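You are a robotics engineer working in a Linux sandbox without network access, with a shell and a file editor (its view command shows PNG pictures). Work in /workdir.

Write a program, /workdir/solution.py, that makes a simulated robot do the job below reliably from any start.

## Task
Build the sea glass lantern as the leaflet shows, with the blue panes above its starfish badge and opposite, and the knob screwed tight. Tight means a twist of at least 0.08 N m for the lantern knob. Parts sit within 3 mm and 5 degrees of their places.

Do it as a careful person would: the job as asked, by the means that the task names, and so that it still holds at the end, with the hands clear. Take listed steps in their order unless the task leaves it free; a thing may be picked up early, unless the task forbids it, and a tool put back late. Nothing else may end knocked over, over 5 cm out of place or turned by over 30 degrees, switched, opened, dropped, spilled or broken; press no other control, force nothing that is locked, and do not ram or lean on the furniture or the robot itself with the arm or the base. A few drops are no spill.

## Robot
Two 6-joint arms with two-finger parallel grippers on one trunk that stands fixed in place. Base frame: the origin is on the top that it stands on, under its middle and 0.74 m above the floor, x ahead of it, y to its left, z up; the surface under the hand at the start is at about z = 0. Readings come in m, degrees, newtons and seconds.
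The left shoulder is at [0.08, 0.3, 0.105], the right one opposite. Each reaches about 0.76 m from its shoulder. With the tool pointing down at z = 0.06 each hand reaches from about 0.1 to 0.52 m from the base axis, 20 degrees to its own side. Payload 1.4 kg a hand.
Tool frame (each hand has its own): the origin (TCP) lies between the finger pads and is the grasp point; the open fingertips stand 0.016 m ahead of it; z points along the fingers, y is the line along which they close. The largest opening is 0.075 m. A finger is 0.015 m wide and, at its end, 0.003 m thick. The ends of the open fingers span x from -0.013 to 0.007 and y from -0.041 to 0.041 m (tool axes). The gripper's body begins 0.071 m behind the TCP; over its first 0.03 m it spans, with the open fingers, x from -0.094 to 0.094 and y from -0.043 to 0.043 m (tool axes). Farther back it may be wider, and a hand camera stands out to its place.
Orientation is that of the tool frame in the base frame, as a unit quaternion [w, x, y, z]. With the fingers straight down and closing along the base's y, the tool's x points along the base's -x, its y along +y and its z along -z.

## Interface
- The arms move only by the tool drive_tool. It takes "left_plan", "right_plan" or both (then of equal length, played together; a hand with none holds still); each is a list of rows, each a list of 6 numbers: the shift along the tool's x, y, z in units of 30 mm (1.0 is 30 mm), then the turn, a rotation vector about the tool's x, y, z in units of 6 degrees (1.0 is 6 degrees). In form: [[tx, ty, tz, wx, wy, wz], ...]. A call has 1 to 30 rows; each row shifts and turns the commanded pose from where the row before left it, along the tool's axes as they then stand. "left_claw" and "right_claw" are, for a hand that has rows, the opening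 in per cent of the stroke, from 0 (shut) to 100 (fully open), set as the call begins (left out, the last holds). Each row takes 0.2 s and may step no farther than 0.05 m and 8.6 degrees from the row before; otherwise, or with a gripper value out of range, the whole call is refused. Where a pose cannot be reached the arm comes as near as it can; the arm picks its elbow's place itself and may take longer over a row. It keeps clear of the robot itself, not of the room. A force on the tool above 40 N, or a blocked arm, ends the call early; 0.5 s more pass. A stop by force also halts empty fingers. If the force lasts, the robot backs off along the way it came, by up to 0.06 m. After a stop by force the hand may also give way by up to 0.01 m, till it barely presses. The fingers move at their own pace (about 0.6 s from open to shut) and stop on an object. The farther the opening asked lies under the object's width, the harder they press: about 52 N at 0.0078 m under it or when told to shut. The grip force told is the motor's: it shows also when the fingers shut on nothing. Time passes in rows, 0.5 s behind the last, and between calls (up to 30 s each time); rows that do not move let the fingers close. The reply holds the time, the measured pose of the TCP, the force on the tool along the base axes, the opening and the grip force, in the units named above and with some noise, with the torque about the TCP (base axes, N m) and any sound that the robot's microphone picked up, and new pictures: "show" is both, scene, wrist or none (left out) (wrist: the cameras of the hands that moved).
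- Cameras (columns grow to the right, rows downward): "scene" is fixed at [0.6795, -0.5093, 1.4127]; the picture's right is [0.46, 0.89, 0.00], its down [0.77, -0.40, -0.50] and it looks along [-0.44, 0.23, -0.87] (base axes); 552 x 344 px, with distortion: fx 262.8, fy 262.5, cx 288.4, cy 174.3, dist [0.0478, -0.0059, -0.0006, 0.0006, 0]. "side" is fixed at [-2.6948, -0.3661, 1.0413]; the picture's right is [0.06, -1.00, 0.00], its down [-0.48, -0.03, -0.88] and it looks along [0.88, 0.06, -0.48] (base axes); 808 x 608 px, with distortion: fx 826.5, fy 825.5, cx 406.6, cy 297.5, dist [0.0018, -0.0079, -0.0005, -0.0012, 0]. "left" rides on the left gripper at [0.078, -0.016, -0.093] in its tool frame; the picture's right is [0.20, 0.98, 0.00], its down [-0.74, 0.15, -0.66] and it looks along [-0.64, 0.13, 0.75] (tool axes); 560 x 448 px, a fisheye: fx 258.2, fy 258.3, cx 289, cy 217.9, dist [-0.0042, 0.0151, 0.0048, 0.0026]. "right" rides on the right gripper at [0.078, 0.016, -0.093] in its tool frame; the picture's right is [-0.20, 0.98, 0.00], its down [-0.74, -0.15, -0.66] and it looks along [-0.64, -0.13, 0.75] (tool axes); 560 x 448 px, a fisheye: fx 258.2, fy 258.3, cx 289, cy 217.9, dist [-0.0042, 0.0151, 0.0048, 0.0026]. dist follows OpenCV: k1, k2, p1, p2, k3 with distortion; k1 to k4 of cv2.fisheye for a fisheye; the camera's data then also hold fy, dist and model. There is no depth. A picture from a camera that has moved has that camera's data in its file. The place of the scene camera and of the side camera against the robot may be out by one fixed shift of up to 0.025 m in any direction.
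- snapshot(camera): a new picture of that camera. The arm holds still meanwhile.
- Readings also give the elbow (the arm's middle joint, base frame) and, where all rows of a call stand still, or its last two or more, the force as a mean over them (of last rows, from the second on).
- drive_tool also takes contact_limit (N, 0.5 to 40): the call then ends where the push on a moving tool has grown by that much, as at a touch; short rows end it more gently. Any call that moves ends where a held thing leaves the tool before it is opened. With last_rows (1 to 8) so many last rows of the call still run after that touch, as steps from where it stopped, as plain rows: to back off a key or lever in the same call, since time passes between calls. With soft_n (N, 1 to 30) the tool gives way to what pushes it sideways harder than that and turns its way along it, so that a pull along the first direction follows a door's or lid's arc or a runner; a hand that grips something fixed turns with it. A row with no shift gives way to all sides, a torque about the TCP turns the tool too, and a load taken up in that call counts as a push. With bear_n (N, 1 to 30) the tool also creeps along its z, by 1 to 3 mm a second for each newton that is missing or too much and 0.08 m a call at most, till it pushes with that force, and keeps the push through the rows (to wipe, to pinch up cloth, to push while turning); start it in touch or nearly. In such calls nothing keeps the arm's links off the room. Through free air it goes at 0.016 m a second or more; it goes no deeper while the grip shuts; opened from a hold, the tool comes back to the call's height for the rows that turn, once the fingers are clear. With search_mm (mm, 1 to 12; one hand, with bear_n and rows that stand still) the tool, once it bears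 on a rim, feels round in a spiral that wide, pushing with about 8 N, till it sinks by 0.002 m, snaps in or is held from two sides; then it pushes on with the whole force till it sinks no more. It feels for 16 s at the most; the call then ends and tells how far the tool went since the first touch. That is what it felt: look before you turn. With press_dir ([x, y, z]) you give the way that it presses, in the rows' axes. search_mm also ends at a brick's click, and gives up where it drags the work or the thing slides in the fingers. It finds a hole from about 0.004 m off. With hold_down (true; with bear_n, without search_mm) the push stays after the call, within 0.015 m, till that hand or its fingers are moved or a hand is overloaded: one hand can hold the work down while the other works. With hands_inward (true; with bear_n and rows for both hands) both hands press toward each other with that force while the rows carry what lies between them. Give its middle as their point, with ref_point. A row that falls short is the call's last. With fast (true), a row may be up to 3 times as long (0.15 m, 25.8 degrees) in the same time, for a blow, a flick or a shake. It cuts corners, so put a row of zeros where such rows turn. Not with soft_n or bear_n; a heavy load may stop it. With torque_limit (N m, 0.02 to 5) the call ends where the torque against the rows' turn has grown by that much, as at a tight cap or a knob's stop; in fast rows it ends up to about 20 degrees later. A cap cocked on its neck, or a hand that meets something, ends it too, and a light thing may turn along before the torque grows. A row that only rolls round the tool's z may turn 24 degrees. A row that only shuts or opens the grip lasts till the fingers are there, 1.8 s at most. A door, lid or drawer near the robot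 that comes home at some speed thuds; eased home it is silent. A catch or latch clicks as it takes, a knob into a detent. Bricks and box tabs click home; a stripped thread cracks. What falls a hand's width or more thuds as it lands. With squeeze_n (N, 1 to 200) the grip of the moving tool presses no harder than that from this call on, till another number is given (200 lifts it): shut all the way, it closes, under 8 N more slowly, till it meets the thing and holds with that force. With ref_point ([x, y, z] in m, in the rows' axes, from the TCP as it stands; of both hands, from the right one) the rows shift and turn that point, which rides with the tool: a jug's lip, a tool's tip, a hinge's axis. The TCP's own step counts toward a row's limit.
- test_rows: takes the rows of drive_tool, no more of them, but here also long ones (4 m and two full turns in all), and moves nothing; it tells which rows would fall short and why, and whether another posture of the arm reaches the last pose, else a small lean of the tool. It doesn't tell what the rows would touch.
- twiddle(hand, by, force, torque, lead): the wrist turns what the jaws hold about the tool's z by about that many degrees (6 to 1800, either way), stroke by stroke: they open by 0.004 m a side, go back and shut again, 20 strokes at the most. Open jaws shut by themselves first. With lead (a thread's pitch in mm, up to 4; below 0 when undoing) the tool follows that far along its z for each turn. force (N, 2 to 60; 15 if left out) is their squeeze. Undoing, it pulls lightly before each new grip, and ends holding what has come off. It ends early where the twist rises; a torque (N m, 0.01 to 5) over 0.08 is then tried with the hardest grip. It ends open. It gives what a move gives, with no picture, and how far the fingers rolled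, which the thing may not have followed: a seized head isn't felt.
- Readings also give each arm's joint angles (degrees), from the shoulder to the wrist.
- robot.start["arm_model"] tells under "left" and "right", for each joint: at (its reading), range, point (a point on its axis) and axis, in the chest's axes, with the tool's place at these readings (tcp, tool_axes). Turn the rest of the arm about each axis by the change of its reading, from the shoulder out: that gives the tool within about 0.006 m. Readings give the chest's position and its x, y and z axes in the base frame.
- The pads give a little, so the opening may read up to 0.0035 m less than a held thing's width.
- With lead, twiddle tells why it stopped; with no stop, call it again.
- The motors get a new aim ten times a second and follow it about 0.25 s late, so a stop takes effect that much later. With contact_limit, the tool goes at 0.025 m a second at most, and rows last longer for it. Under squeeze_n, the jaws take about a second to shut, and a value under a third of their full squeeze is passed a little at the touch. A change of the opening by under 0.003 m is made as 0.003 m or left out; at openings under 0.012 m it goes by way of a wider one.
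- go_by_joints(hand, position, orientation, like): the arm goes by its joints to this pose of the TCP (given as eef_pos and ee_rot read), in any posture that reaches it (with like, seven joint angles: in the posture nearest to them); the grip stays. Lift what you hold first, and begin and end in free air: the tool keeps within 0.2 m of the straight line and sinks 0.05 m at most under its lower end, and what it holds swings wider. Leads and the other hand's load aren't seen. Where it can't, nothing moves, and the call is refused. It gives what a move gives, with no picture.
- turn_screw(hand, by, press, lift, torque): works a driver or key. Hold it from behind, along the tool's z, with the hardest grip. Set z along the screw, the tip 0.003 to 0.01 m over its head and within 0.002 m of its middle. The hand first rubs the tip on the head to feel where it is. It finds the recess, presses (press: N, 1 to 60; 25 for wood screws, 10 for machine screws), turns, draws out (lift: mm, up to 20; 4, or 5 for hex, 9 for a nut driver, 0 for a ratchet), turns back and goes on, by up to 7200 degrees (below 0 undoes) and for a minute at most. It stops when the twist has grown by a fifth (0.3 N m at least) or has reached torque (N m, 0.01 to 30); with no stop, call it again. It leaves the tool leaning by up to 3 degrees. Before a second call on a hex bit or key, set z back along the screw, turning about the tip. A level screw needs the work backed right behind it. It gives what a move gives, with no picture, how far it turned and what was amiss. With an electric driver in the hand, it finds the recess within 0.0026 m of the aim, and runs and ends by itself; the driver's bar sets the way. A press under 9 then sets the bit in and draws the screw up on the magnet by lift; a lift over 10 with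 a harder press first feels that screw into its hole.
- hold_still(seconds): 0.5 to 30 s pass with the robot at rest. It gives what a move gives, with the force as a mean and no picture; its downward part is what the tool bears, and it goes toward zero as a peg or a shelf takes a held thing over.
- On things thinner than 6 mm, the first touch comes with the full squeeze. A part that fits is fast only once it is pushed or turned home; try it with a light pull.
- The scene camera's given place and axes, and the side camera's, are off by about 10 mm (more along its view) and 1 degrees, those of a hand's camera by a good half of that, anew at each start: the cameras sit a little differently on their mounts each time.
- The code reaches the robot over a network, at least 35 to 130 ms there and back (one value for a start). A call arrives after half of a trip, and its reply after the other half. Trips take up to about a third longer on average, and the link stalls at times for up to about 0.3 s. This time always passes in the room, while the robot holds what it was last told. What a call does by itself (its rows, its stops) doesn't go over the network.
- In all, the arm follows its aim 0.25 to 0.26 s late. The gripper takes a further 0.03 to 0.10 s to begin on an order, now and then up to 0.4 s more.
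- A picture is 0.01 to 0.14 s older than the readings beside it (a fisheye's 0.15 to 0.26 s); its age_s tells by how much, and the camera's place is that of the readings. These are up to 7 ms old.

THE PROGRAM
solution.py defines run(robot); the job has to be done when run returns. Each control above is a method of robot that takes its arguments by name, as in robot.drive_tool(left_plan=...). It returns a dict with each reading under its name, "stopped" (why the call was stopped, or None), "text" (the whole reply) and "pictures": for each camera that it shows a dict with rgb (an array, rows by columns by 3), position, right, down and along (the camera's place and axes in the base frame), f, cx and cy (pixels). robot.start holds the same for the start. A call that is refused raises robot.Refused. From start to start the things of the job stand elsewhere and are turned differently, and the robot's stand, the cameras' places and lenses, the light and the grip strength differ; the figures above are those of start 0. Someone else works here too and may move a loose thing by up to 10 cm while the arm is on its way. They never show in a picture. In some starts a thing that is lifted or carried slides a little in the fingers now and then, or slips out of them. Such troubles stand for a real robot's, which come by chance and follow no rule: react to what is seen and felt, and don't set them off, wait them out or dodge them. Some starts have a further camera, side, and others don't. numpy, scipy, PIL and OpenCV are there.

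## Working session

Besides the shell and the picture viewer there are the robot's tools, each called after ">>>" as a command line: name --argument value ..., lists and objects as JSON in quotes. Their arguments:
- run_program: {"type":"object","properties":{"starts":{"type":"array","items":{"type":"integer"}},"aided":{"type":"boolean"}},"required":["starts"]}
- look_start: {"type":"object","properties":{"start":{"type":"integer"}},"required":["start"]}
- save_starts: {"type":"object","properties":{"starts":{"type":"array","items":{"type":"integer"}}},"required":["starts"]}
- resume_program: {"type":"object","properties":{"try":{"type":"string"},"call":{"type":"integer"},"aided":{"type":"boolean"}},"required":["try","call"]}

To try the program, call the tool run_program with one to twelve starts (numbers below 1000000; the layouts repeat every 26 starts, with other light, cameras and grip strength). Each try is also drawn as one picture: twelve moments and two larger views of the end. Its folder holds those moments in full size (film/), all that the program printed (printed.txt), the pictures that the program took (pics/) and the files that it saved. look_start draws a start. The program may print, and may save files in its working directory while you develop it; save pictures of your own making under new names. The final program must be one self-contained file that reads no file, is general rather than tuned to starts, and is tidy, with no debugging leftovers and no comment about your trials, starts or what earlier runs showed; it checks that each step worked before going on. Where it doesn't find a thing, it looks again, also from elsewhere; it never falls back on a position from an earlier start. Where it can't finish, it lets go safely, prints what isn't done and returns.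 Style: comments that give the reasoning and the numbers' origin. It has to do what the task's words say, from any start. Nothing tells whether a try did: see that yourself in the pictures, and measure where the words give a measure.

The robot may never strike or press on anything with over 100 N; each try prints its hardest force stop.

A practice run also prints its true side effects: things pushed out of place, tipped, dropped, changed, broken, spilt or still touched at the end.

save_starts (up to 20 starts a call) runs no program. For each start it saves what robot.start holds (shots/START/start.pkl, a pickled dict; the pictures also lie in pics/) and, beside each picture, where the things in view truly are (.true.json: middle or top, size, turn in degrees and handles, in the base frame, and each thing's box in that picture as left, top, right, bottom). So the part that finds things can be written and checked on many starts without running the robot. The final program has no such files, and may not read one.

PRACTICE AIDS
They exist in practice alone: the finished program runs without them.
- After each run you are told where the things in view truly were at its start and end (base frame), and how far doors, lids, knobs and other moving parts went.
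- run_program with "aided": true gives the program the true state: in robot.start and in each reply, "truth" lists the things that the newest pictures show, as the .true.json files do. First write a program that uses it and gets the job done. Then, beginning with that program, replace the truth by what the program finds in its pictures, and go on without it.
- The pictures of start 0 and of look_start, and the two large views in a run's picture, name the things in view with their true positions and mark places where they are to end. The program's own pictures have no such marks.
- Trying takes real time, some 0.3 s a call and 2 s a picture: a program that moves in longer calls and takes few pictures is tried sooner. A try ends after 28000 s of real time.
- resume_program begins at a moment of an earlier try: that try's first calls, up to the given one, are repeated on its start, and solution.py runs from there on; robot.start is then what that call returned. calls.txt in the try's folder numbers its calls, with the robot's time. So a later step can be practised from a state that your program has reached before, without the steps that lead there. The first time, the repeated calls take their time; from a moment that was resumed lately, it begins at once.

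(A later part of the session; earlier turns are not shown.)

```bash
cd /workdir && cat src/m_grip.py src/n_move.py
```

```text
# ----------------------------------------------------------------------------------------------
# Ways to hold each part, places to put it, and the choice among them.
# ----------------------------------------------------------------------------------------------

def grip(tilt, lowest, across=0.0):
    """The hand in a part's axes: closing along y round y = across, leaning by tilt, with the
    fingers' lowest point at a height (mm)."""
    T = spin(180 - tilt, EY)
    tips = apply(T, MM * np.array([(7, 0, 16), (-13, 0, 16)]))
    return shift(-apply(T, (0, 0, 6 * MM))[0], across * MM, lowest * MM - tips[:, 2].min()) @ T


def turning_grips(height, most=165):
    """Grips for a part that is not upright: the fingers' ends close on its axis, at a height."""
    return [(shift(z=height * MM) @ spin(180 - tilt, EY) @ shift(2 * MM, 0, -10 * MM), 1)
            for tilt in range(-most, most + 1, 15)]


def tight_grips(heights, backs):
    """Grips for a part that has fallen into a tight spot: anywhere along it, and less deep."""
    return [(T @ shift(z=-back * MM), abs(height - np.mean(heights)) / 25 + back / 2)
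            for height in heights for T, _ in turning_grips(height) for back in backs]


class Handling:
    """grips: (hand in the part's axes, cost); `turning` ones serve only to lay it down anew.
    width: of the part between the pads; gap: how much wider they open; squeeze (N); lift: how far
    it must go straight up to be free; play: how exactly it must meet its seat; tight: further
    grips, for which the fingers open less."""

    def __init__(self, shape, grips, turning, width, gap, squeeze, lift, play, tight=None):
        balls = hand_probe(round(width) + 4)
        rows = [(T, cost, k < len(grips)) for k, (T, cost) in enumerate(grips + turning)
                if (shape.distance(apply(T, balls[:, :3])) > balls[:, 3] / 2).all()]
        self.grips, self.costs, self.final = map(np.array, zip(*rows))
        self.width, self.open, self.squeeze = width * MM, (width + gap) * MM, squeeze
        self.lift, self.play = lift * MM, play * MM
        self.tight = tight and Handling(shape, [], tight, width, 12, squeeze, lift, play)


# The widths and heights follow from the parts' shapes, and the lifts clear their racks. Grips
# that lean less, or lie nearer to where a part is pushed, cost less: it turns less in the pads.
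HOLDER = Handling(holder_shape(), [(grip(tilt, low), abs(tilt) / 10 + (low - 8) / 2)
                                   for tilt in range(-30, 41, 10) for low in (8, 12)],
                  turning_grips(11), width=50, gap=18, squeeze=25, lift=15, play=0.6,
                  tight=tight_grips((11, 17), (0, 3)))
CANDLE = Handling(candle_shape(), [(grip(tilt, 23), abs(tilt) / 10) for tilt in range(-50, 61, 10)],
                  turning_grips(24), width=38, gap=26, squeeze=20, lift=15, play=0.7,
                  tight=tight_grips((10, 21, 32), (0, 3)))
# The arm cannot hold the hand upright at the height of the posts' tops, so it leans.
POST = Handling(post_shape(), [(grip(tilt, low), tilt / 25 + low / 15)
                               for tilt in range(30, 72, 2) for low in (96, 86, 76, 66, 56)]
                + [(T, 12) for T, _ in turning_grips(75, 60)],
                turning_grips(60, 120), width=18, gap=24, squeeze=200, lift=24, play=0.5,
                tight=tight_grips((10, 35, 60, 85, 105), (0, 6)))
PANE = Handling(pane_shape("glass"), [(grip(tilt, low), abs(tilt) / 30 + (70 - low) / 30)
                                      for tilt in range(-50, 66, 5) for low in range(70, 39, -5)],
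                [], width=4, gap=18, squeeze=40, lift=22, play=0.7)
FRAME = Handling(frame_shape(), [(grip(tilt, 1.5, PITCH * side), abs(tilt) / 15)
                                 for tilt in range(-30, 46, 5) for side in (-1, 1)],
                 [], width=24, gap=20, squeeze=50, lift=15, play=0.7)
ROOF = Handling(roof_shape(), [(grip(tilt, 36), abs(tilt) / 15) for tilt in range(-30, 56, 5)],
                [], width=35.8, gap=26, squeeze=40, lift=15, play=0.7)
KNOB = Handling(knob_shape(), [(grip(tilt, 9), abs(tilt - 35) / 15) for tilt in range(20, 66, 5)],
                turning_grips(19), width=27.5, gap=26, squeeze=20, lift=15, play=0.6,
                tight=tight_grips((16, 22), (0, 3, 5)))


class Seat:
    """A part's pose in a frame (a thing; None: the table). In mm above that: entry, where it meets
    what guides it; clear, where it can touch nothing; drop, from where it may be left to fall."""

    def __init__(self, frame, local, entry=0.0, clear=0.0, drop=0.0):
        self.frame, self.local = frame, local
        self.entry, self.clear, self.drop = entry * MM, max(entry, clear) * MM, drop * MM

    def origin(self):
        return np.eye(4) if self.frame is None else self.frame.pose()

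    def pose(self, x=0.0, y=0.0, z=0.0):
        return self.origin() @ shift(x, y, z) @ self.local

    def miss(self, thing, spot=(0, 0, 0)):
        """How far off a spot of a thing is, along the frame's axes."""
        return apply(inv(self.origin()) @ thing.pose(), spot) - apply(self.local, spot)

    def skew(self, thing):
        """By how many degrees a thing is turned out of the seat, as far as that shows."""
        R, period = (inv(self.pose()) @ thing.pose())[:3, :3], thing.shape.period
        return max(angle_between(R[:, 2], EZ), abs(wrap(heading(R[:, 0]), period)) if period else 0)

    def holds(self, thing):
        """Within the task's 3 mm and 5 degrees. It cannot truly lie too deep, but a rounded rim
        makes it seem so."""
        miss = self.miss(thing, thing.shape.middle)
        miss[2] *= 1 if miss[2] > 0 else 0.3
        return np.linalg.norm(miss) < 2.8 * MM and self.skew(thing) < 5


def turns_of(shape):
    return np.array([spin(a) for a in np.arange(0, 360, shape.period or 15)])


def rate_grips(planner, thing, T, handling, grips, leeway, rise, more=0.0, drop=0.0):
    """The cost of each (turn, grip) for a part at pose T that also has to be carried straight up
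    by `rise`, and by some `more` where it may lean; and the height, up to `drop`, at which the
    hand would let go. The leeway is in degrees at a joint's limit, and half as many mm."""
    hands = (T @ turns_of(thing.shape)[:, None] @ grips).reshape(-1, 4, 4)
    obstacles = planner.obstacles([thing])
    cost, let_go = np.full(len(hands), np.inf), np.zeros(len(hands))
    # The fingers have to point downward and close about level.
    left = np.flatnonzero((hands[:, 2, 2] < -0.2) & (np.abs(hands[:, 2, 1]) < 0.45))
    top, room, cramped = np.zeros((len(hands), 6)), np.zeros(len(hands)), np.zeros(len(hands))
    if len(left):
        top[left], reached = planner.solve(shift(z=rise) @ hands[left], None, leeway)
        # Near its stretch the elbow opens by a degree for each millimetre.
        left = left[reached & (top[left, 2] > planner.limits[2, 0] - leeway + more / MM)]
        room[left] = planner.clearance(top[left], handling.width, obstacles)
        left = left[room[left] > (1 - leeway / 2) * MM]
    if len(left):       # the open hand should be able to come and go along its fingers
        q, reached = planner.solve(shift(z=drop + 10 * MM) @ hands[left] @ shift(z=-30 * MM), top[left])
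        cramped[left] = ~reached | (planner.clearance(q, handling.open, obstacles) < 3 * MM)
    for height in np.arange(0, drop + MM, 10 * MM):
        if not len(left):
            break
        q, reached = planner.solve(shift(z=height) @ hands[left], top[left], leeway)
        gap = np.min([room[left]] + [planner.clearance(q, opening, obstacles)
                                     for opening in (handling.width, handling.open)], 0)
        spare = np.minimum(planner.spare(q), planner.spare(top[left]))
        # The arm's faults, some 5 degrees and 5 mm, should fit twice into what is spare. With the
        # elbow bent less than 55 degrees the arm overshoots small steps by millimetres.
        own = 0.06 * np.maximum(10 - spare, 0) ** 2 + 0.06 * np.maximum(11 - gap / MM, 0) ** 2 \
            + 0.008 * np.maximum(55 - top[left, 2], 0) ** 2 + 0.15 * height / MM \
            + 0.002 * np.abs(q[:, 4:] - (90, 0)).sum(1) + 15 * np.abs(hands[left, 2, 1]) + 8 * cramped[left]
        better = reached & (gap > (1 - leeway / 2) * MM) & (own < cost[left])
        cost[left[better]], let_go[left[better]] = own[better], height
        left = left[~(reached & (gap > 4 * MM))]
    return cost.reshape(-1, len(grips)), let_go.reshape(-1, len(grips))


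def rate_seat(planner, thing, seat, handling, grips, leeway=0.0):
    return rate_grips(planner, thing, seat.pose(), handling, grips, leeway,
                      seat.entry + 2 * MM, seat.clear - seat.entry + 2 * MM, seat.drop)


# ----------------------------------------------------------------------------------------------
# Picking up and putting in. Nothing is forced: the soft wrist would let a pushed part turn in the
# pads, so each part is lined up by sight, and its progress downward tells whether it goes in.
# ----------------------------------------------------------------------------------------------

# Where a part is tried if it does not go in, in steps of 2.5 times its play.
PROBES = np.array([(0, 0), (0, 0), (1, 0), (-1, 0), (0, 1), (0, -1), (1, 1), (-1, -1), (1, -1), (-1, 1)])


class Mover:
    def __init__(self, world, arm):
        self.world, self.arm, self.planner = world, arm, arm.planner

    def aside(self, hand, opening):
        """The roomiest straight way for the open hand, from this pose out into free air: poses
        7.5 mm apart, the last one's joint angles, and the least room on the way."""
        planner, best, choice = self.planner, -np.inf, None
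        obstacles = planner.obstacles()
        back, distances = -hand[:3, 2], 7.5 * MM * np.arange(1, 15)
        for k, way in enumerate((back, unit(back + EZ), EZ, unit(back + unit(back * (1, 1, 0))))):
            poses = np.array([shift(*way * distance) @ hand for distance in distances])
            q, reached = planner.solve(poses)
            room = np.where(reached, planner.clearance(q, opening, obstacles), -1)
            least = np.minimum.accumulate(room)
            worth = np.minimum(least, 5 * MM) + 0.3 * np.minimum(room, 20 * MM) \
                - 0.02 * np.abs(distances - 45 * MM) - 0.2 * MM * k
            end = 3 + worth[3:].argmax()
            if worth[end] > best:
                best, choice = worth[end], (poses[:end + 1], q[end], least[end])
        return choice

    def confirm(self, thing, least):
        self.arm.look(*self.world.carriers(thing) or [thing])      # a rack moves with its board
        if thing.fit.seen > 8 and thing.fit.match < least:
            raise Trouble(f"the {thing.name} is not where it was")

    def centre(self, hand):
        """Makes up for what friction has left of a move to this pose of the hand."""
        pads = apply(self.world.tool.pose(), 6 * MM * EZ)      # their middle is ahead of the TCP
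        miss = apply(hand, 6 * MM * EZ) - pads
        debug("grip miss", miss / MM)
        if np.linalg.norm(miss) > 8 * MM:
            raise Trouble("something is in the hand's way")
        if np.abs(miss).max() > 1.5 * MM:
            self.arm.nudge(pads, miss, rest=1)

    def reach(self, thing, handling, hold, least=0.75):
        """Brings the open fingers round a thing, with two looks on the way."""
        arm = self.arm
        arm.travel(self.aside(thing.pose() @ hold, handling.open)[1], handling.open, rest=3, show="wrist")
        self.confirm(thing, least)
        way, _, room = self.aside(thing.pose() @ hold, handling.open)
        if room < 0:
            raise Trouble(f"no room for the fingers at the {thing.name}")
        arm.slide(way[2], rest=3, show="wrist")
        self.confirm(thing, least)
        arm.slide(thing.pose() @ hold, 6 * MM, rest=2)
        self.centre(thing.pose() @ hold)

    def clasp(self, thing, handling, squeeze):
        self.arm.shut(squeeze)
        # The pads give, so the opening reads up to 3.5 mm under the width.
        if not max(handling.width - 5 * MM, handling.width / 2) < self.arm.opening < handling.width + 3 * MM:
            raise Trouble(f"the fingers did not close on the {thing.name}")

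    def pick(self, thing, handling, hold, lift, least):
        arm, world = self.arm, self.world
        self.reach(thing, handling, hold, least)
        self.clasp(thing, handling, handling.squeeze)
        world.jostle(thing.parent)
        askew = spin(wrap(heading(hold[:3, 1]), 90))     # the pads turn it square with themselves
        thing.turn(askew)
        thing.hand_over(world.hand)
        arm.held, arm.grasp = thing, arm.opening
        thing.loosen(in_pads(thing, (0.6, 2, 0.6), (2, 0.5, 2)))
        try:
            arm.slide(shift(z=lift) @ world.tool.pose(), 6 * MM, rest=3, show="wrist", touching=True)
        except Trouble:     # it may still be in its rack, which must not be dragged along
            arm.held = None
            thing.hand_over(None)
            raise
        # Once free, it lies midway between the pads, and flat faces lie flush with them.
        loose = 0.3 if thing.shape.period else 50
        thing.confine(world.hand, inv(hold) @ askew, in_pads(thing, (50, 0.2, 50), (loose, 50, loose)))
        arm.look()
        debug("in hand", to_twist(hold @ thing.local) / np.repeat([MM, DEG], 3), "opening", arm.opening)

    def hold(self, thing):
        """The hand in the axes of the thing that it holds."""
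        return inv(self.world.hand.local @ thing.local)

    def over(self, thing, seat, offset, height):
        """The joint angles that hold the thing this far above where it is clear of its seat. The
        wrist stands as it must at the entry, so only the large joints are left to move."""
        hold = self.hold(thing)
        hand = seat.pose(*offset, seat.entry) @ hold
        q, reached = self.planner.solve(hand[None], leeway=5)
        if not reached[0]:
            raise Trouble(f"the arm cannot hold the {thing.name} over its place")
        return self.planner.raised(self.planner.nearest(hand, q[0]), inv(hold)[:3, 3],
                                   seat.clear - seat.entry + height)

    def arrive(self, thing, handling, seat):
        """Carries the thing to above its seat, and returns the height at which to let go. The arm
        ends a long move up to 8 mm off. A slide in the fingers calls for a new plan."""
        for _ in range(3):
            cost, let_go = rate_seat(self.planner, thing, seat, handling, self.hold(thing)[None], 4)
            if not np.isfinite(cost.min()):
                raise Trouble(f"the {thing.name} cannot be put in as it is held")
            seat.local, hold = seat.local @ turns_of(thing.shape)[cost.argmin()], self.hold(thing)
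            self.arm.travel(self.over(thing, seat, (0, 0), 20 * MM), rest=3, show="wrist")
            self.arm.look(*self.world.carriers(seat.frame))
            debug_miss("arrive", thing, seat)
            if np.abs(to_twist(inv(hold) @ self.hold(thing)) / np.repeat([MM, DEG], 3)).max() < 4:
                break
        group = [] if seat.frame is None else [seat.frame, *self.world.riders(seat.frame)]
        seen = np.array([member.fit.seen for member in group])
        if seen.sum() > 20 and seen @ [member.fit.match for member in group] < 0.55 * seen.sum():
            raise Trouble(f"the {seat.frame.name} is not where it was")
        return let_go[cost.argmin(), 0]

    def nudge_to(self, thing, seat, spot):
        """Nudges the held thing toward a spot above its seat; returns what is left."""
        foot = thing.pose()[:3, 3]
        self.arm.nudge(foot, seat.pose(*spot)[:3, 3] - foot)
        debug_miss("nudge %.0f" % (spot[2] / MM), thing, seat)
        return seat.miss(thing) - spot

    def line_up(self, thing, handling, seat, offset):
        """Brings the held thing to 2 mm over the entry; False if something is in its way."""
        self.arm.follow([self.over(thing, seat, offset, 7 * MM)], 4 * MM, rest=3, show="wrist",
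                        touching=True)
        self.arm.look(*self.world.carriers(seat.frame))
        debug_miss("hover", thing, seat)
        for height in sorted({seat.clear, seat.entry}, reverse=True):
            for count in range(4):
                miss = self.nudge_to(thing, seat, np.r_[offset, height + 2 * MM])
                if np.abs(miss[:2]).max() < handling.play and miss[2] < 1.2 * MM:
                    break
                if count and miss[2] > 2.5 * MM:
                    return False
        return True

    def lower(self, thing, seat, offset, let_go):
        """Lowers the lined-up thing to the height at which to let go; False if it sticks."""
        for depth in (2 * MM, 6 * MM):
            if depth < seat.entry + 1 * MM:
                miss = self.nudge_to(thing, seat, np.r_[offset, seat.entry - depth])
                if miss[2] > 3 * MM or np.hypot(*miss[:2]) > 4 * MM:
                    return False
        # A long way has a check half way down. At the end the thing is aimed 1 mm too deep.
        way = seat.entry - let_go
        for height in [seat.entry - 25 * MM] * int(way > 40 * MM) + [let_go - 1 * MM]:
            self.arm.slide(seat.pose(z=height) @ self.hold(thing), 4 * MM, rest=3, show="wrist",
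                           touching=True)
            self.world.jostle(seat.frame)
            self.arm.look()
            debug_miss("down %.0f" % (height / MM), thing, seat)
            miss = seat.miss(thing)
            if miss[2] - height > np.clip(way / 2, 4 * MM, 10 * MM) + 1 * MM \
                    or seat.entry and (np.hypot(*miss[:2]) > 5 * MM or seat.skew(thing) > 5):
                return False
        return True

    def draw_out(self, thing, seat):
        self.world.jostle(seat.frame)
        if seat.miss(thing)[2] < seat.clear - 8 * MM:
            self.arm.slide(seat.pose(z=seat.clear + 2 * MM) @ self.hold(thing), 5 * MM, touching=True)

    def put(self, thing, handling, seat, trials=6, goes_in=None):
        """Puts the held thing into its seat, and draws the hand back."""
        let_go = self.arrive(thing, handling, seat)
        try:
            for offset in 2.5 * handling.play * PROBES[:trials]:
                debug("TRIAL", offset / MM)
                if self.line_up(thing, handling, seat, offset) \
                        and (goes_in or self.lower)(thing, seat, offset, let_go):
                    break
                self.draw_out(thing, seat)
            else:
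                raise Trouble(f"the {thing.name} does not go in")
        except Trouble:
            if self.arm.held:
                self.draw_out(thing, seat)
                self.arm.follow([self.over(thing, seat, (0, 0), 15 * MM)], 4 * MM, touching=True)
            raise
        self.arm.open(handling.open)
        if seat.entry:
            thing.put(seat.frame, seat.local, slack(thing, 0.8, 0.8))
        else:
            thing.hand_over(seat.frame)
            thing.loosen(slack(thing, 2, 2))
        self.withdraw()
        self.world.jostle(seat.frame)
        self.arm.look(thing)
        debug_miss("left", thing, seat)

    def withdraw(self):
        self.arm.slide(self.aside(self.world.tool.pose(), self.arm.opening)[0][-1], rest=3, show="wrist")
```

```bash
cd /workdir && ls runs/034_start1059/pics | grep png | tr '\n' ' '; echo; ls runs/034_start1050/pics | grep png | tr '\n' ' '; cat mont.py; cat build.py
```

```text
000_left.png 000_right.png 000_scene.png 000_side.png 003_right.png 006_right.png 008_right.png 011_right.png 013_right.png 016_right.png 019_right.png 021_right.png 024_right.png 026_right.png 030_right.png 032_right.png 035_right.png 036_right.png 042_right.png 044_right.png 047_right.png 052_right.png 055_right.png 057_right.png 060_right.png 062_right.png 067_right.png 070_right.png 072_right.png 074_right.png 077_right.png 081_right.png 083_right.png 085_right.png 088_right.png 091_right.png 092_right.png 094_right.png 096_right.png 099_right.png 101_right.png 104_right.png 105_right.png 109_right.png 111_right.png 112_right.png 117_right.png 119_right.png 123_right.png 124_right.png 127_right.png 129_right.png 130_right.png 137_right.png 139_right.png 141_right.png 143_right.png 146_right.png 148_right.png 149_right.png 156_right.png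 158_right.png 160_right.png 162_right.png 165_right.png 167_right.png 168_right.png 176_right.png 178_right.png 180_right.png 181_right.png 185_right.png 187_right.png 188_right.png 195_right.png 197_right.png 199_right.png 201_right.png 203_right.png 206_right.png 208_right.png 210_right.png 212_right.png 214_right.png 216_right.png 219_right.png 221_right.png 223_right.png 225_right.png 226_right.png 230_right.png 233_right.png 235_right.png 236_right.png 242_right.png 250_right.png 251_right.png 253_right.png 255_right.png 258_right.png 260_right.png 261_right.png 263_right.png 265_right.png 267_right.png 269_right.png 272_right.png 274_right.png 276_right.png 278_right.png 280_right.png 282_right.png 284_right.png 287_right.png 289_right.png 291_right.png 293_right.png 295_right.png 297_right.png 299_right.png 301_right.png 304_right.png 306_right.png 308_right.png 310_right.png 312_right.png 314_right.png 317_right.png 319_right.png 321_right.png 323_right.png 325_right.png 327_right.png 329_right.png 331_right.png 334_right.png 336_right.png 338_right.png 340_right.png 342_right.png 344_right.png 346_right.png 348_right.png 351_right.png 353_right.png 355_right.png 357_right.png 359_right.png 361_right.png 363_right.png 365_right.png 367_right.png 369_right.png 372_right.png 374_right.png 376_right.png 378_right.png 380_right.png 382_right.png 384_right.png 386_right.png 389_right.png 391_right.png 393_right.png 395_right.png 397_right.png 399_right.png 401_right.png 403_right.png 405_right.png 407_right.png 410_right.png 412_right.png 414_right.png 416_right.png 418_right.png 420_right.png 422_right.png 424_right.png 426_right.png 428_right.png 431_right.png 433_right.png 435_right.png 437_right.png 439_right.png 441_right.png 443_right.png 445_right.png 447_right.png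 449_right.png 451_right.png 454_right.png 456_right.png 458_right.png 460_right.png 462_right.png 464_right.png 466_right.png 468_right.png 470_right.png 472_right.png 474_right.png 476_right.png 479_right.png 481_right.png 483_right.png 485_right.png 487_right.png 489_right.png 491_right.png 493_right.png 495_right.png 497_right.png 499_right.png 501_right.png 504_right.png 506_right.png 508_right.png 510_right.png 512_right.png 514_right.png 516_right.png 518_right.png 520_right.png 522_right.png 524_right.png 526_right.png 528_right.png 530_right.png 533_right.png 535_right.png 537_right.png 539_right.png 541_right.png 543_right.png 545_right.png 547_right.png 549_right.png 551_right.png 553_right.png 555_right.png 557_right.png 560_right.png 562_right.png 564_right.png 566_right.png 568_right.png 570_right.png 572_right.png 574_right.png 576_right.png 578_right.png 580_right.png 582_right.png 584_right.png 586_right.png 589_right.png 591_right.png 593_right.png 595_right.png 597_right.png 599_right.png 601_right.png 603_right.png 605_right.png 607_right.png 609_right.png 611_right.png 613_right.png 615_right.png 617_right.png 619_right.png 622_right.png 
000_left.png 000_right.png 000_scene.png 000_side.png 003_right.png 005_right.png 008_right.png 010_right.png 013_right.png 015_right.png 019_right.png 023_right.png 028_right.png 029_right.png 034_right.png 037_right.png 039_right.png 048_right.png 053_right.png 058_right.png 067_right.png 073_right.png 080_right.png 083_right.png 085_right.png 086_right.png 092_right.png 101_right.png 108_right.png 116_right.png 122_right.png 127_right.png 134_right.png 143_right.png 146_right.png 148_right.png 149_right.png 151_right.png 154_right.png 156_right.png 160_right.png 162_right.png 163_right.png 167_right.png 169_right.png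 170_right.png 177_right.png 184_right.png 189_right.png 195_right.png 201_right.png 205_right.png 213_right.png 219_right.png 225_right.png 232_right.png 234_right.png 237_right.png 239_right.png 241_right.png 242_right.png 246_right.png 248_right.png 249_right.png 255_right.png 257_right.png 259_right.png 260_right.png 263_right.png 265_right.png 267_right.png 272_right.png 274_right.png 276_right.png 277_right.png 282_right.png 284_right.png 285_right.png 291_right.png 292_right.png 300_right.png 301_right.png 308_right.png 316_right.png 323_right.png 325_right.png 327_right.png 328_right.png 332_right.png 334_right.png 335_right.png 342_right.png 346_right.png 354_right.png 361_right.png 364_right.png 371_right.png 373_right.png 375_right.png 376_right.png 383_right.png 389_right.png 391_right.png 393_right.png 394_right.png 397_right.png 399_right.png 400_right.png 404_right.png 407_right.png 409_right.png 410_right.png 413_right.png 416_right.png 417_right.png 423_right.png 424_right.png 426_right.png 428_right.png 430_right.png 432_right.png 433_right.png 436_right.png 440_right.png 441_right.png 450_right.png 451_right.png 453_right.png 464_right.png 465_right.png 467_right.png 478_right.png 479_right.png 482_right.png 490_right.png 491_right.png 493_right.png 501_right.png 502_right.png 505_right.png 516_right.png 517_right.png 521_right.png 523_right.png 526_right.png 527_right.png 537_right.png 538_right.png 540_right.png 545_right.png 546_right.png 549_right.png 561_right.png 568_right.png 569_right.png 571_right.png 580_right.png 587_right.png 588_right.png 590_right.png 600_right.png 601_right.png 604_right.png 610_right.png 611_right.png 615_right.png 617_right.png 619_right.png 620_right.png 627_right.png 629_right.png 632_right.png 634_right.png 636_right.png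 638_right.png 640_right.png 641_right.png 644_right.png 646_right.png 647_right.png 652_right.png 653_right.png 655_right.png 665_right.png 666_right.png 668_right.png 678_right.png 679_right.png 681_right.png 691_right.png 692_right.png 694_right.png 705_right.png 706_right.png 708_right.png 719_right.png 722_right.png 731_right.png 732_right.png 734_right.png 736_right.png 738_right.png 740_right.png 742_right.png 744_right.png 746_right.png 748_right.png 750_right.png 753_right.png 755_right.png 758_right.png 760_right.png 762_right.png 765_right.png 767_right.png 769_right.png 771_right.png 773_right.png 776_right.png 778_right.png 780_right.png 782_right.png 784_right.png 787_right.png 789_right.png 791_right.png 794_right.png 796_right.png 799_right.png 801_right.png 803_right.png 805_right.png 807_right.png 810_right.png 812_right.png 814_right.png 816_right.png 818_right.png 821_right.png 823_right.png import sys,cv2,numpy as np
def mont(files,out,cols=3,scale=1.0,labels=True):
    ims=[cv2.imread(f) if isinstance(f,str) else f for f in files]
    ims=[cv2.resize(i,None,fx=scale,fy=scale,interpolation=cv2.INTER_AREA if scale<1 else cv2.INTER_CUBIC) for i in ims]
    h=max(i.shape[0] for i in ims); w=max(i.shape[1] for i in ims)
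    rows=(len(ims)+cols-1)//cols
    M=np.zeros((rows*h,cols*w,3),np.uint8)
    for k,i in enumerate(ims):
        y,x=k//cols*h,k%cols*w
        M[y:y+i.shape[0],x:x+i.shape[1]]=i
        if labels and isinstance(files[k],str): cv2.putText(M,files[k][-28:],(x+3,y+14),0,0.45,(0,255,255),1)
    cv2.imwrite(out,M)
if __name__=='__main__':
    mont(sys.argv[4:],sys.argv[1],int(sys.argv[2]),float(sys.argv[3]))
"""build.py [final|extra.py ...]: joins src/[a-y]_*.py into solution.py"""
import glob,sys,re
text=''.join(open(f).read() for f in sorted(glob.glob('/workdir/src/[a-y]_*.py')))
if sys.argv[1:]==['final']:
    text=''.join(l for l in text.splitlines(True) if not re.match(r'\s*debug(_\w+)?\(',l))
else:
    text+=open('/workdir/src/z_debug.py').read()+''.join('\n\n'+open(f).read() for f in sys.argv[1:])
compile(text,'solution.py','exec')
open('/workdir/solution.py','w').write(text)
print(len(text.splitlines()),'lines')
```

```bash
cd /workdir && P=runs/034_start1059/pics; python mont.py /tmp/m.jpg 4 0.8 $P/{223,225,226,230,233,235,236,242,250,251,253,255,258,260,261,263}_right.png; sed -n 215,275p runs/034_start1059/calls.txt | tr '\n' ';'; cat src/z_debug.py
```

```text
215 563.2 s drive_tool;216 564.2 s go_by_joints;217 568.1 s drive_tool;218 569.1 s go_by_joints;219 571.6 s drive_tool;220 573.3 s go_by_joints;221 576.8 s drive_tool;222 578.8 s drive_tool;223 579.9 s drive_tool;224 582.0 s drive_tool;225 582.9 s go_by_joints;226 588.2 s drive_tool;227 589.2 s go_by_joints;228 592.3 s drive_tool;229 595.8 s go_by_joints;230 599.3 s drive_tool;231 600.3 s go_by_joints;232 603.5 s drive_tool;233 605.9 s go_by_joints;234 608.5 s drive_tool;235 609.5 s go_by_joints;236 613.0 s drive_tool;237 615.7 s go_by_joints;238 620.8 s drive_tool;239 621.8 s go_by_joints;240 624.2 s drive_tool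;241 625.2 s go_by_joints;242 627.7 s drive_tool;243 628.6 s go_by_joints;244 631.1 s drive_tool;245 632.1 s go_by_joints;246 634.4 s drive_tool;247 635.4 s go_by_joints;248 637.7 s drive_tool;249 642.5 s go_by_joints;250 644.7 s drive_tool;251 645.7 s go_by_joints;252 649.5 s drive_tool;253 650.4 s go_by_joints;254 652.7 s drive_tool;255 653.7 s go_by_joints;256 657.0 s drive_tool;257 658.0 s go_by_joints;258 660.8 s drive_tool;259 661.9 s go_by_joints;260 664.4 s drive_tool;261 673.5 s drive_tool;262 675.6 s drive_tool;263 676.5 s go_by_joints;264 680.2 s drive_tool;265 681.2 s go_by_joints;266 684.3 s drive_tool;267 688.2 s go_by_joints;268 691.7 s drive_tool;269 692.8 s go_by_joints;270 696.0 s drive_tool;271 698.2 s go_by_joints;272 700.9 s drive_tool;273 701.9 s go_by_joints;274 705.4 s drive_tool;275 708.1 s go_by_joints;

import time as _time
np.set_printoptions(precision=2, suppress=True, linewidth=200)
_log = open("log.txt", "a")
_count = [0, 0]


def debug(*a):
    print(*a, file=_log, flush=True)


def debug_call(arm, rows, options):
    r = arm.reply
    _count[0] += 1
    print(_count[0], r["time"], *arm.tool.q.round(3), *arm.aim.round(3), *r.get("right_mean force", r["right_ft_force"]), *r["right_torque"], file=open("state.txt", "a"))
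    text = [l for l in r["text"].split("\n") if l and not l.startswith(("left_", "right_", "chest", "time", "right joints", "left joints", "stops so"))]
    debug("  #%d t%.0f rows %d" % (_count[0], r["time"], len(rows)), " ".join("%s=%s" % (k[:7], v if not isinstance(v, float) else round(v, 1)) for k, v in options.items() if k not in ("show", "press_dir")),
          "F", np.array(r.get("right_mean force", r["right_ft_force"])).round(0), "w %.1f/%.0f" % (r["right_grip_width"] * 1e3, r["right_gripper_force"]), "dq", (arm.tool.q - arm.aim).round(1), " | ".join(dict.fromkeys(text))[:130])


def debug_look(arm, shot):
    _count[1] += 1
    im = cv2.resize(shot.picture.rgb[..., ::-1].astype("u1"), None, fx=2, fy=2, interpolation=cv2.INTER_CUBIC)
    line = ""
    for t in arm.world.things:
        f = t.fit
        if f.seen > 8:
            line += " %s %.2f" % (t.name.split()[-1][:5], f.match) + ("(%.1f)" % (np.linalg.norm(f.step[:3]) * 1e3) if np.linalg.norm(f.step[:3]) > 0.001 else "")
        if hasattr(f, "outline"):
            for p, m in zip(f.outline.pixels, f.misses):
                cv2.circle(im, tuple(((p + 0.5) * 32 - 8).astype(int)), 16, (0, 255, 0) if abs(m) < 1 else (0, 0, 255), -1, cv2.LINE_AA, 4)
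    cv2.imwrite("L%03d.jpg" % _count[1], im)
    debug("   L%d" % _count[1], line)
    import pickle
    pickle.dump(dict(call=_count[0], q=shot.q, camera=arm.world.camera.pose(), mount=arm.world.camera.local, opening=arm.opening, truth=arm.reply.get("truth"),
                     data={k: (np.asarray(v, "u1") if k == "rgb" else v) for k, v in arm.reply["pictures"]["right"].items()},
                     things=[(t.name, t.pose()) for t in arm.world.things]), open("L%03d.pkl" % _count[1], "wb"))


def debug_trail(arm, move, pace):
    print(_count[0], pace, *move.round(2), *(arm.tool.q - arm.aim).round(3), *arm.tool.q.round(1), *(arm.lead - arm.droop).round(3), file=open("trail.txt", "a"))


def debug_save(job, name):
    import pickle
    class P(pickle.Pickler):
        def persistent_id(self, o):
            if o is job.arm.robot:
                return "robot"
            if isinstance(o, type) and globals().get(o.__name__) is o and o.__module__ == __name__:
                return o.__name__
        def reducer_override(self, o):
            if not isinstance(o, type) and type(o).__module__ == __name__ and not isinstance(o, Exception):
                return object.__new__, (type(o),), o.__dict__
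            return NotImplemented
    P(open("ck_%s.pkl" % name, "wb")).dump((job, _count))
    debug("CHECKPOINT", name, "call", _count[0])


def debug_load(robot, path):
    import pickle
    class U(pickle.Unpickler):
        def persistent_load(self, k):
            return robot if k == "robot" else globals()[k]
    job, _count[:] = U(open(path, "rb")).load()
    debug("RESUMED", path, "dq", job.world.chain.read(robot.start) - job.world.tool.q)
    return job


def debug_miss(tag, thing, seat):
    T, H = thing.belief.relation(seat.frame, thing)
    R = rotvec(T[:3, :3] @ seat.local[:3, :3].T) / DEG
    debug("ST", tag, (seat.miss(thing) / MM).round(1), R.round(1), "sd", (np.sqrt(np.diag(H @ thing.belief.cov @ H.T)) / MM)[:3].round(1))


def debug_wide(thing, fit, wide, scale):
    print(_count[1] + 1, thing.name.split()[-1], "held" if thing.parent is not None and thing.parent.name == "hand" else "free", scale, "seen %.0f match %.2f %.2f score %.1f %.1f" % (fit.seen, fit.match, wide.match, fit.score, wide.score),
          (to_twist(inv(fit.pose) @ wide.pose) / np.repeat([MM, DEG], 3)).round(1), "TAKEN" * bool(wide.match > max(0.7, fit.match) and wide.score > 1.05 * fit.score + 4), file=open("wide.txt", "a"))


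def debug_misses(fit, misses):
    fit.misses = misses
```

View /tmp/m.jpg

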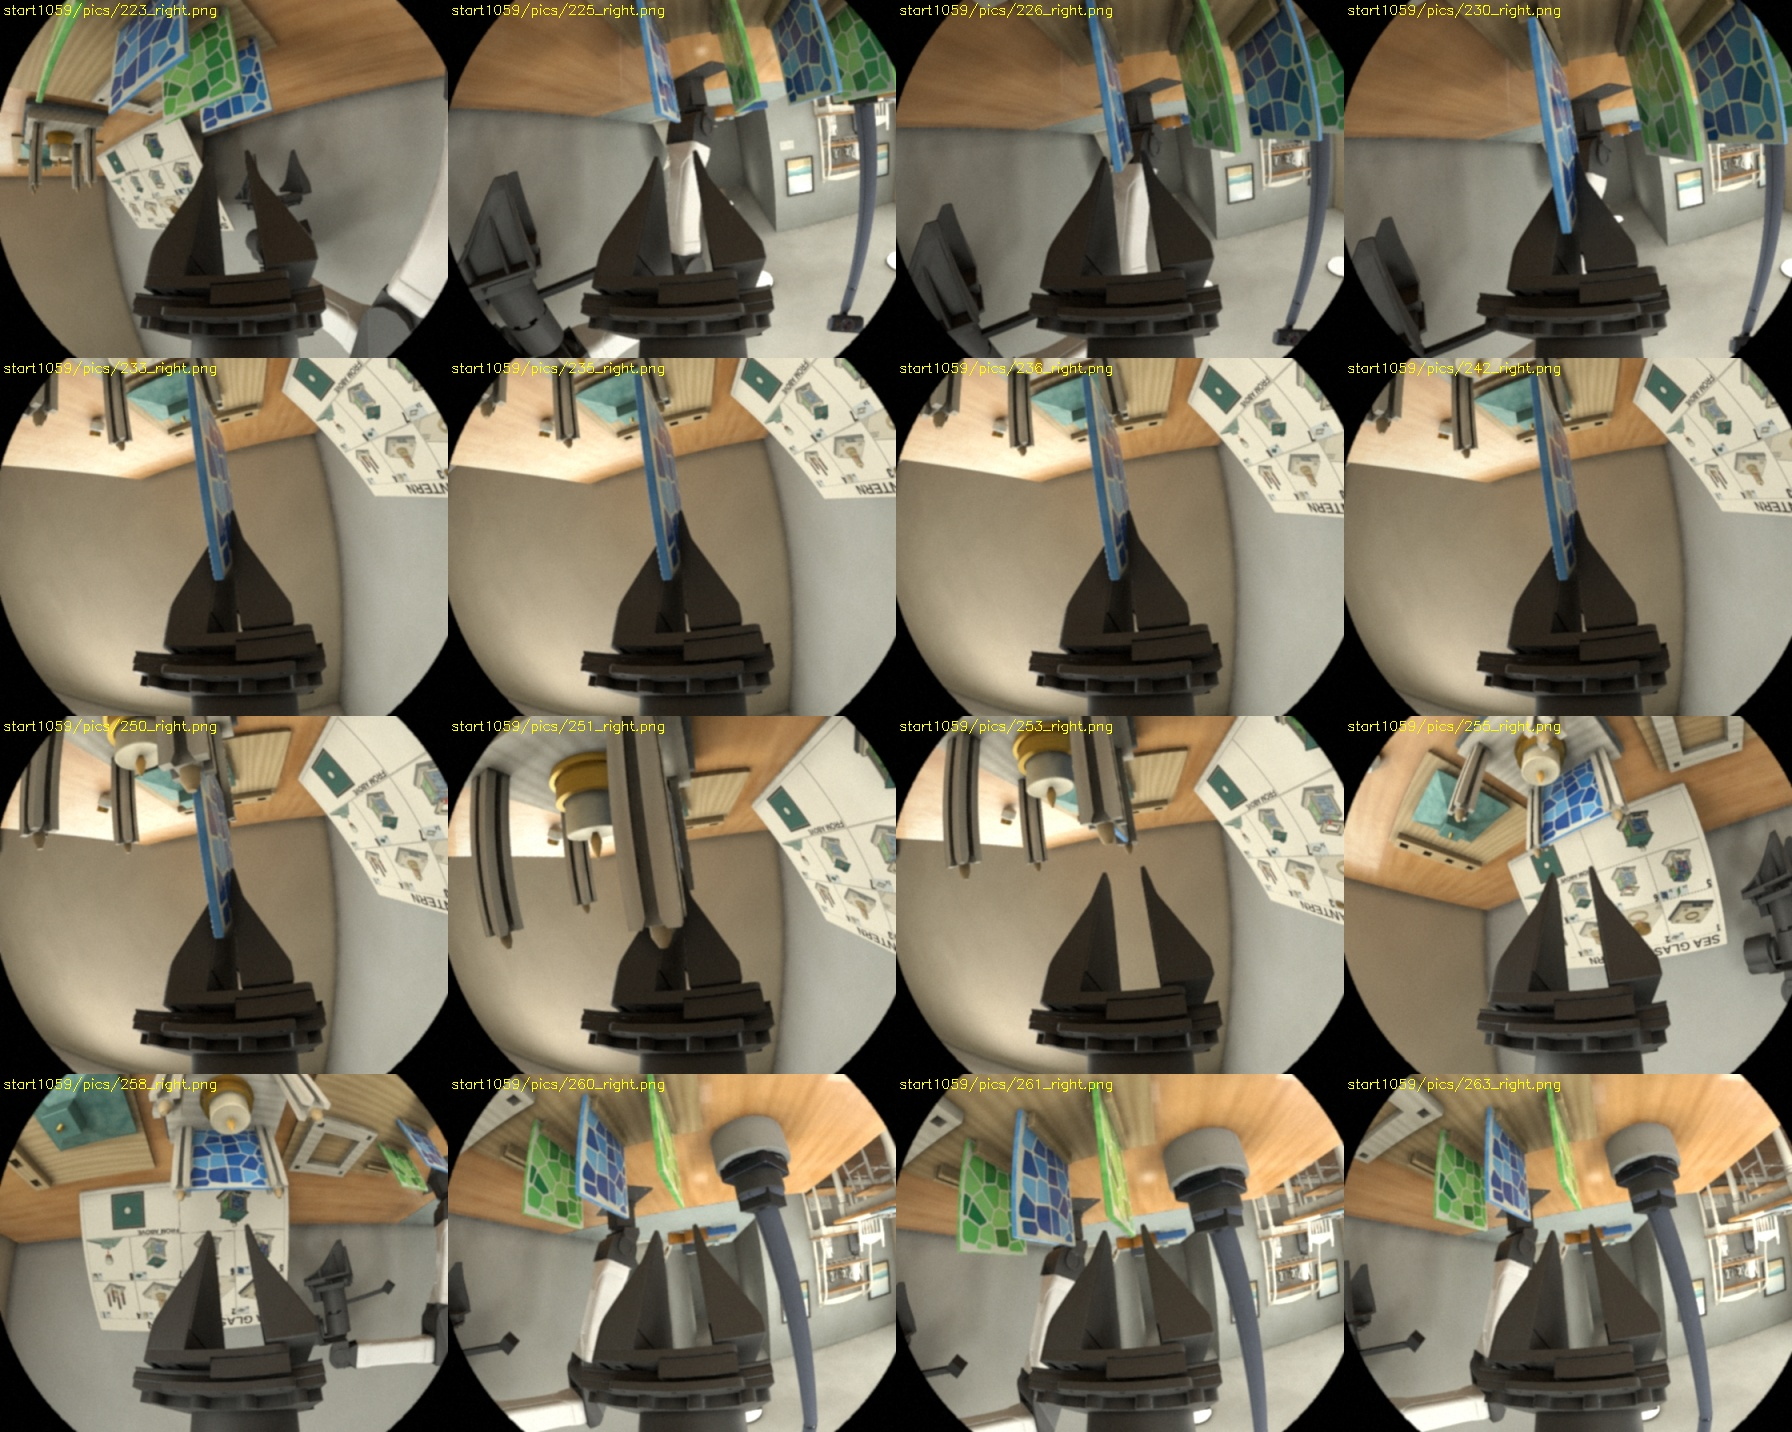

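```bash
cd /workdir && P=runs/034_start1050/pics; python mont.py /tmp/m.jpg 5 0.7 $P/{404,407,409,410,413,416,417,423,424,426,428,430,432,433,436,440,441,450,451,453,464,465,467,478,479}_right.png; P=runs/034_start1059/pics; python mont.py /tmp/n.jpg 4 0.8 $P/{003,006,008,011,013,016,019,021}_right.png; ls exp; cat exp/$(ls -t exp | head -1)
```

```text
x1.py
x10.py
x11.py
x12.py
x13.py
x14.py
x15.py
x2.py
x3.py
x4.py
x5.py
x6.py
x7.py
x8.py
x9.py
# practice: parts are let go on purpose while carried, to try the recovery
TRIES = 7
_drop = {"armed": None}
_travel, _run, _take = Arm.travel, Arm.run, Arm.take
_truth = {}


def take(self, reply):
    _take(self, reply)
    truth = reply.get("truth")
    if truth:
        _truth["last"] = truth["things"] if isinstance(truth, dict) else truth


def travel(self, goal, opening=None, **options):
    _drop["now"] = bool(self.held) and self.held is _drop["armed"]
    try:
        _travel(self, goal, opening, **options)
    finally:
        _drop["now"] = False


def run_rows(self, aims, rest=0, **options):
    if not _drop.get("now") or len(aims) < 4:
        return _run(self, aims, rest, **options)
    _drop["now"], _drop["armed"] = False, None
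    k = _drop["random"].integers(1, len(aims))
    _run(self, aims[:k])
    thing, self.held = self.held, None
    debug("DROP", thing.name, "row", k, "of", len(aims), "at", thing.pose()[:3, 3].round(3).tolist(), "call", _count[0])
    _run(self, aims[k:k + 3], 0, right_claw=self.claw(self.opening + 6 * MM))
    self.relax()
    self.take(self.robot.hold_still(seconds=1))
    debug_call(self, [], {"hold": 1})
    self.world.lose(thing)
    debug_save(_drop["job"], "drop%d" % _count[0])
    raise Trouble(f"the {thing.name} slipped out of the fingers")


Arm.take, Arm.travel, Arm.run = take, travel, run_rows


def run(robot):
    job = _drop["job"] = Job(robot)
    random = _drop["random"] = np.random.default_rng(int(1e4 * abs(sum(robot.start["right_ft_force"]) + sum(robot.start["right_eef_pos"]))))
    job.kit = Kit(job.world, job.arm)
    job.todo = job.steps()
    chosen = {0, 2, 3, 4, 5, 10, 12} - {2 + random.integers(4)}
    failed = 0
    for k in range(13):
        parts, handling, seat = job.todo[0]
        if handling is PANE and failed:
            job.todo.pop(0)
            continue
        thing = job.handiest(parts, handling, seat)
        _drop["armed"] = thing if k in chosen else None
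        try:
            job.fit(thing, handling, seat)
            debug("RESULT ok", thing.name, k in chosen)
        except Exception as trouble:
            failed += 1
            debug("RESULT FAILED", thing.name, k in chosen, trouble, "" if isinstance(trouble, Trouble) else __import__("traceback").format_exc())
            if job.arm.held or k < 2 or k >= 10 or failed > 1 and k == 5:
                break
        parts.remove(thing)
        job.todo.pop(0)
        debug_save(job, str(k + 1))
    debug("DONE")
    job.leave()
```

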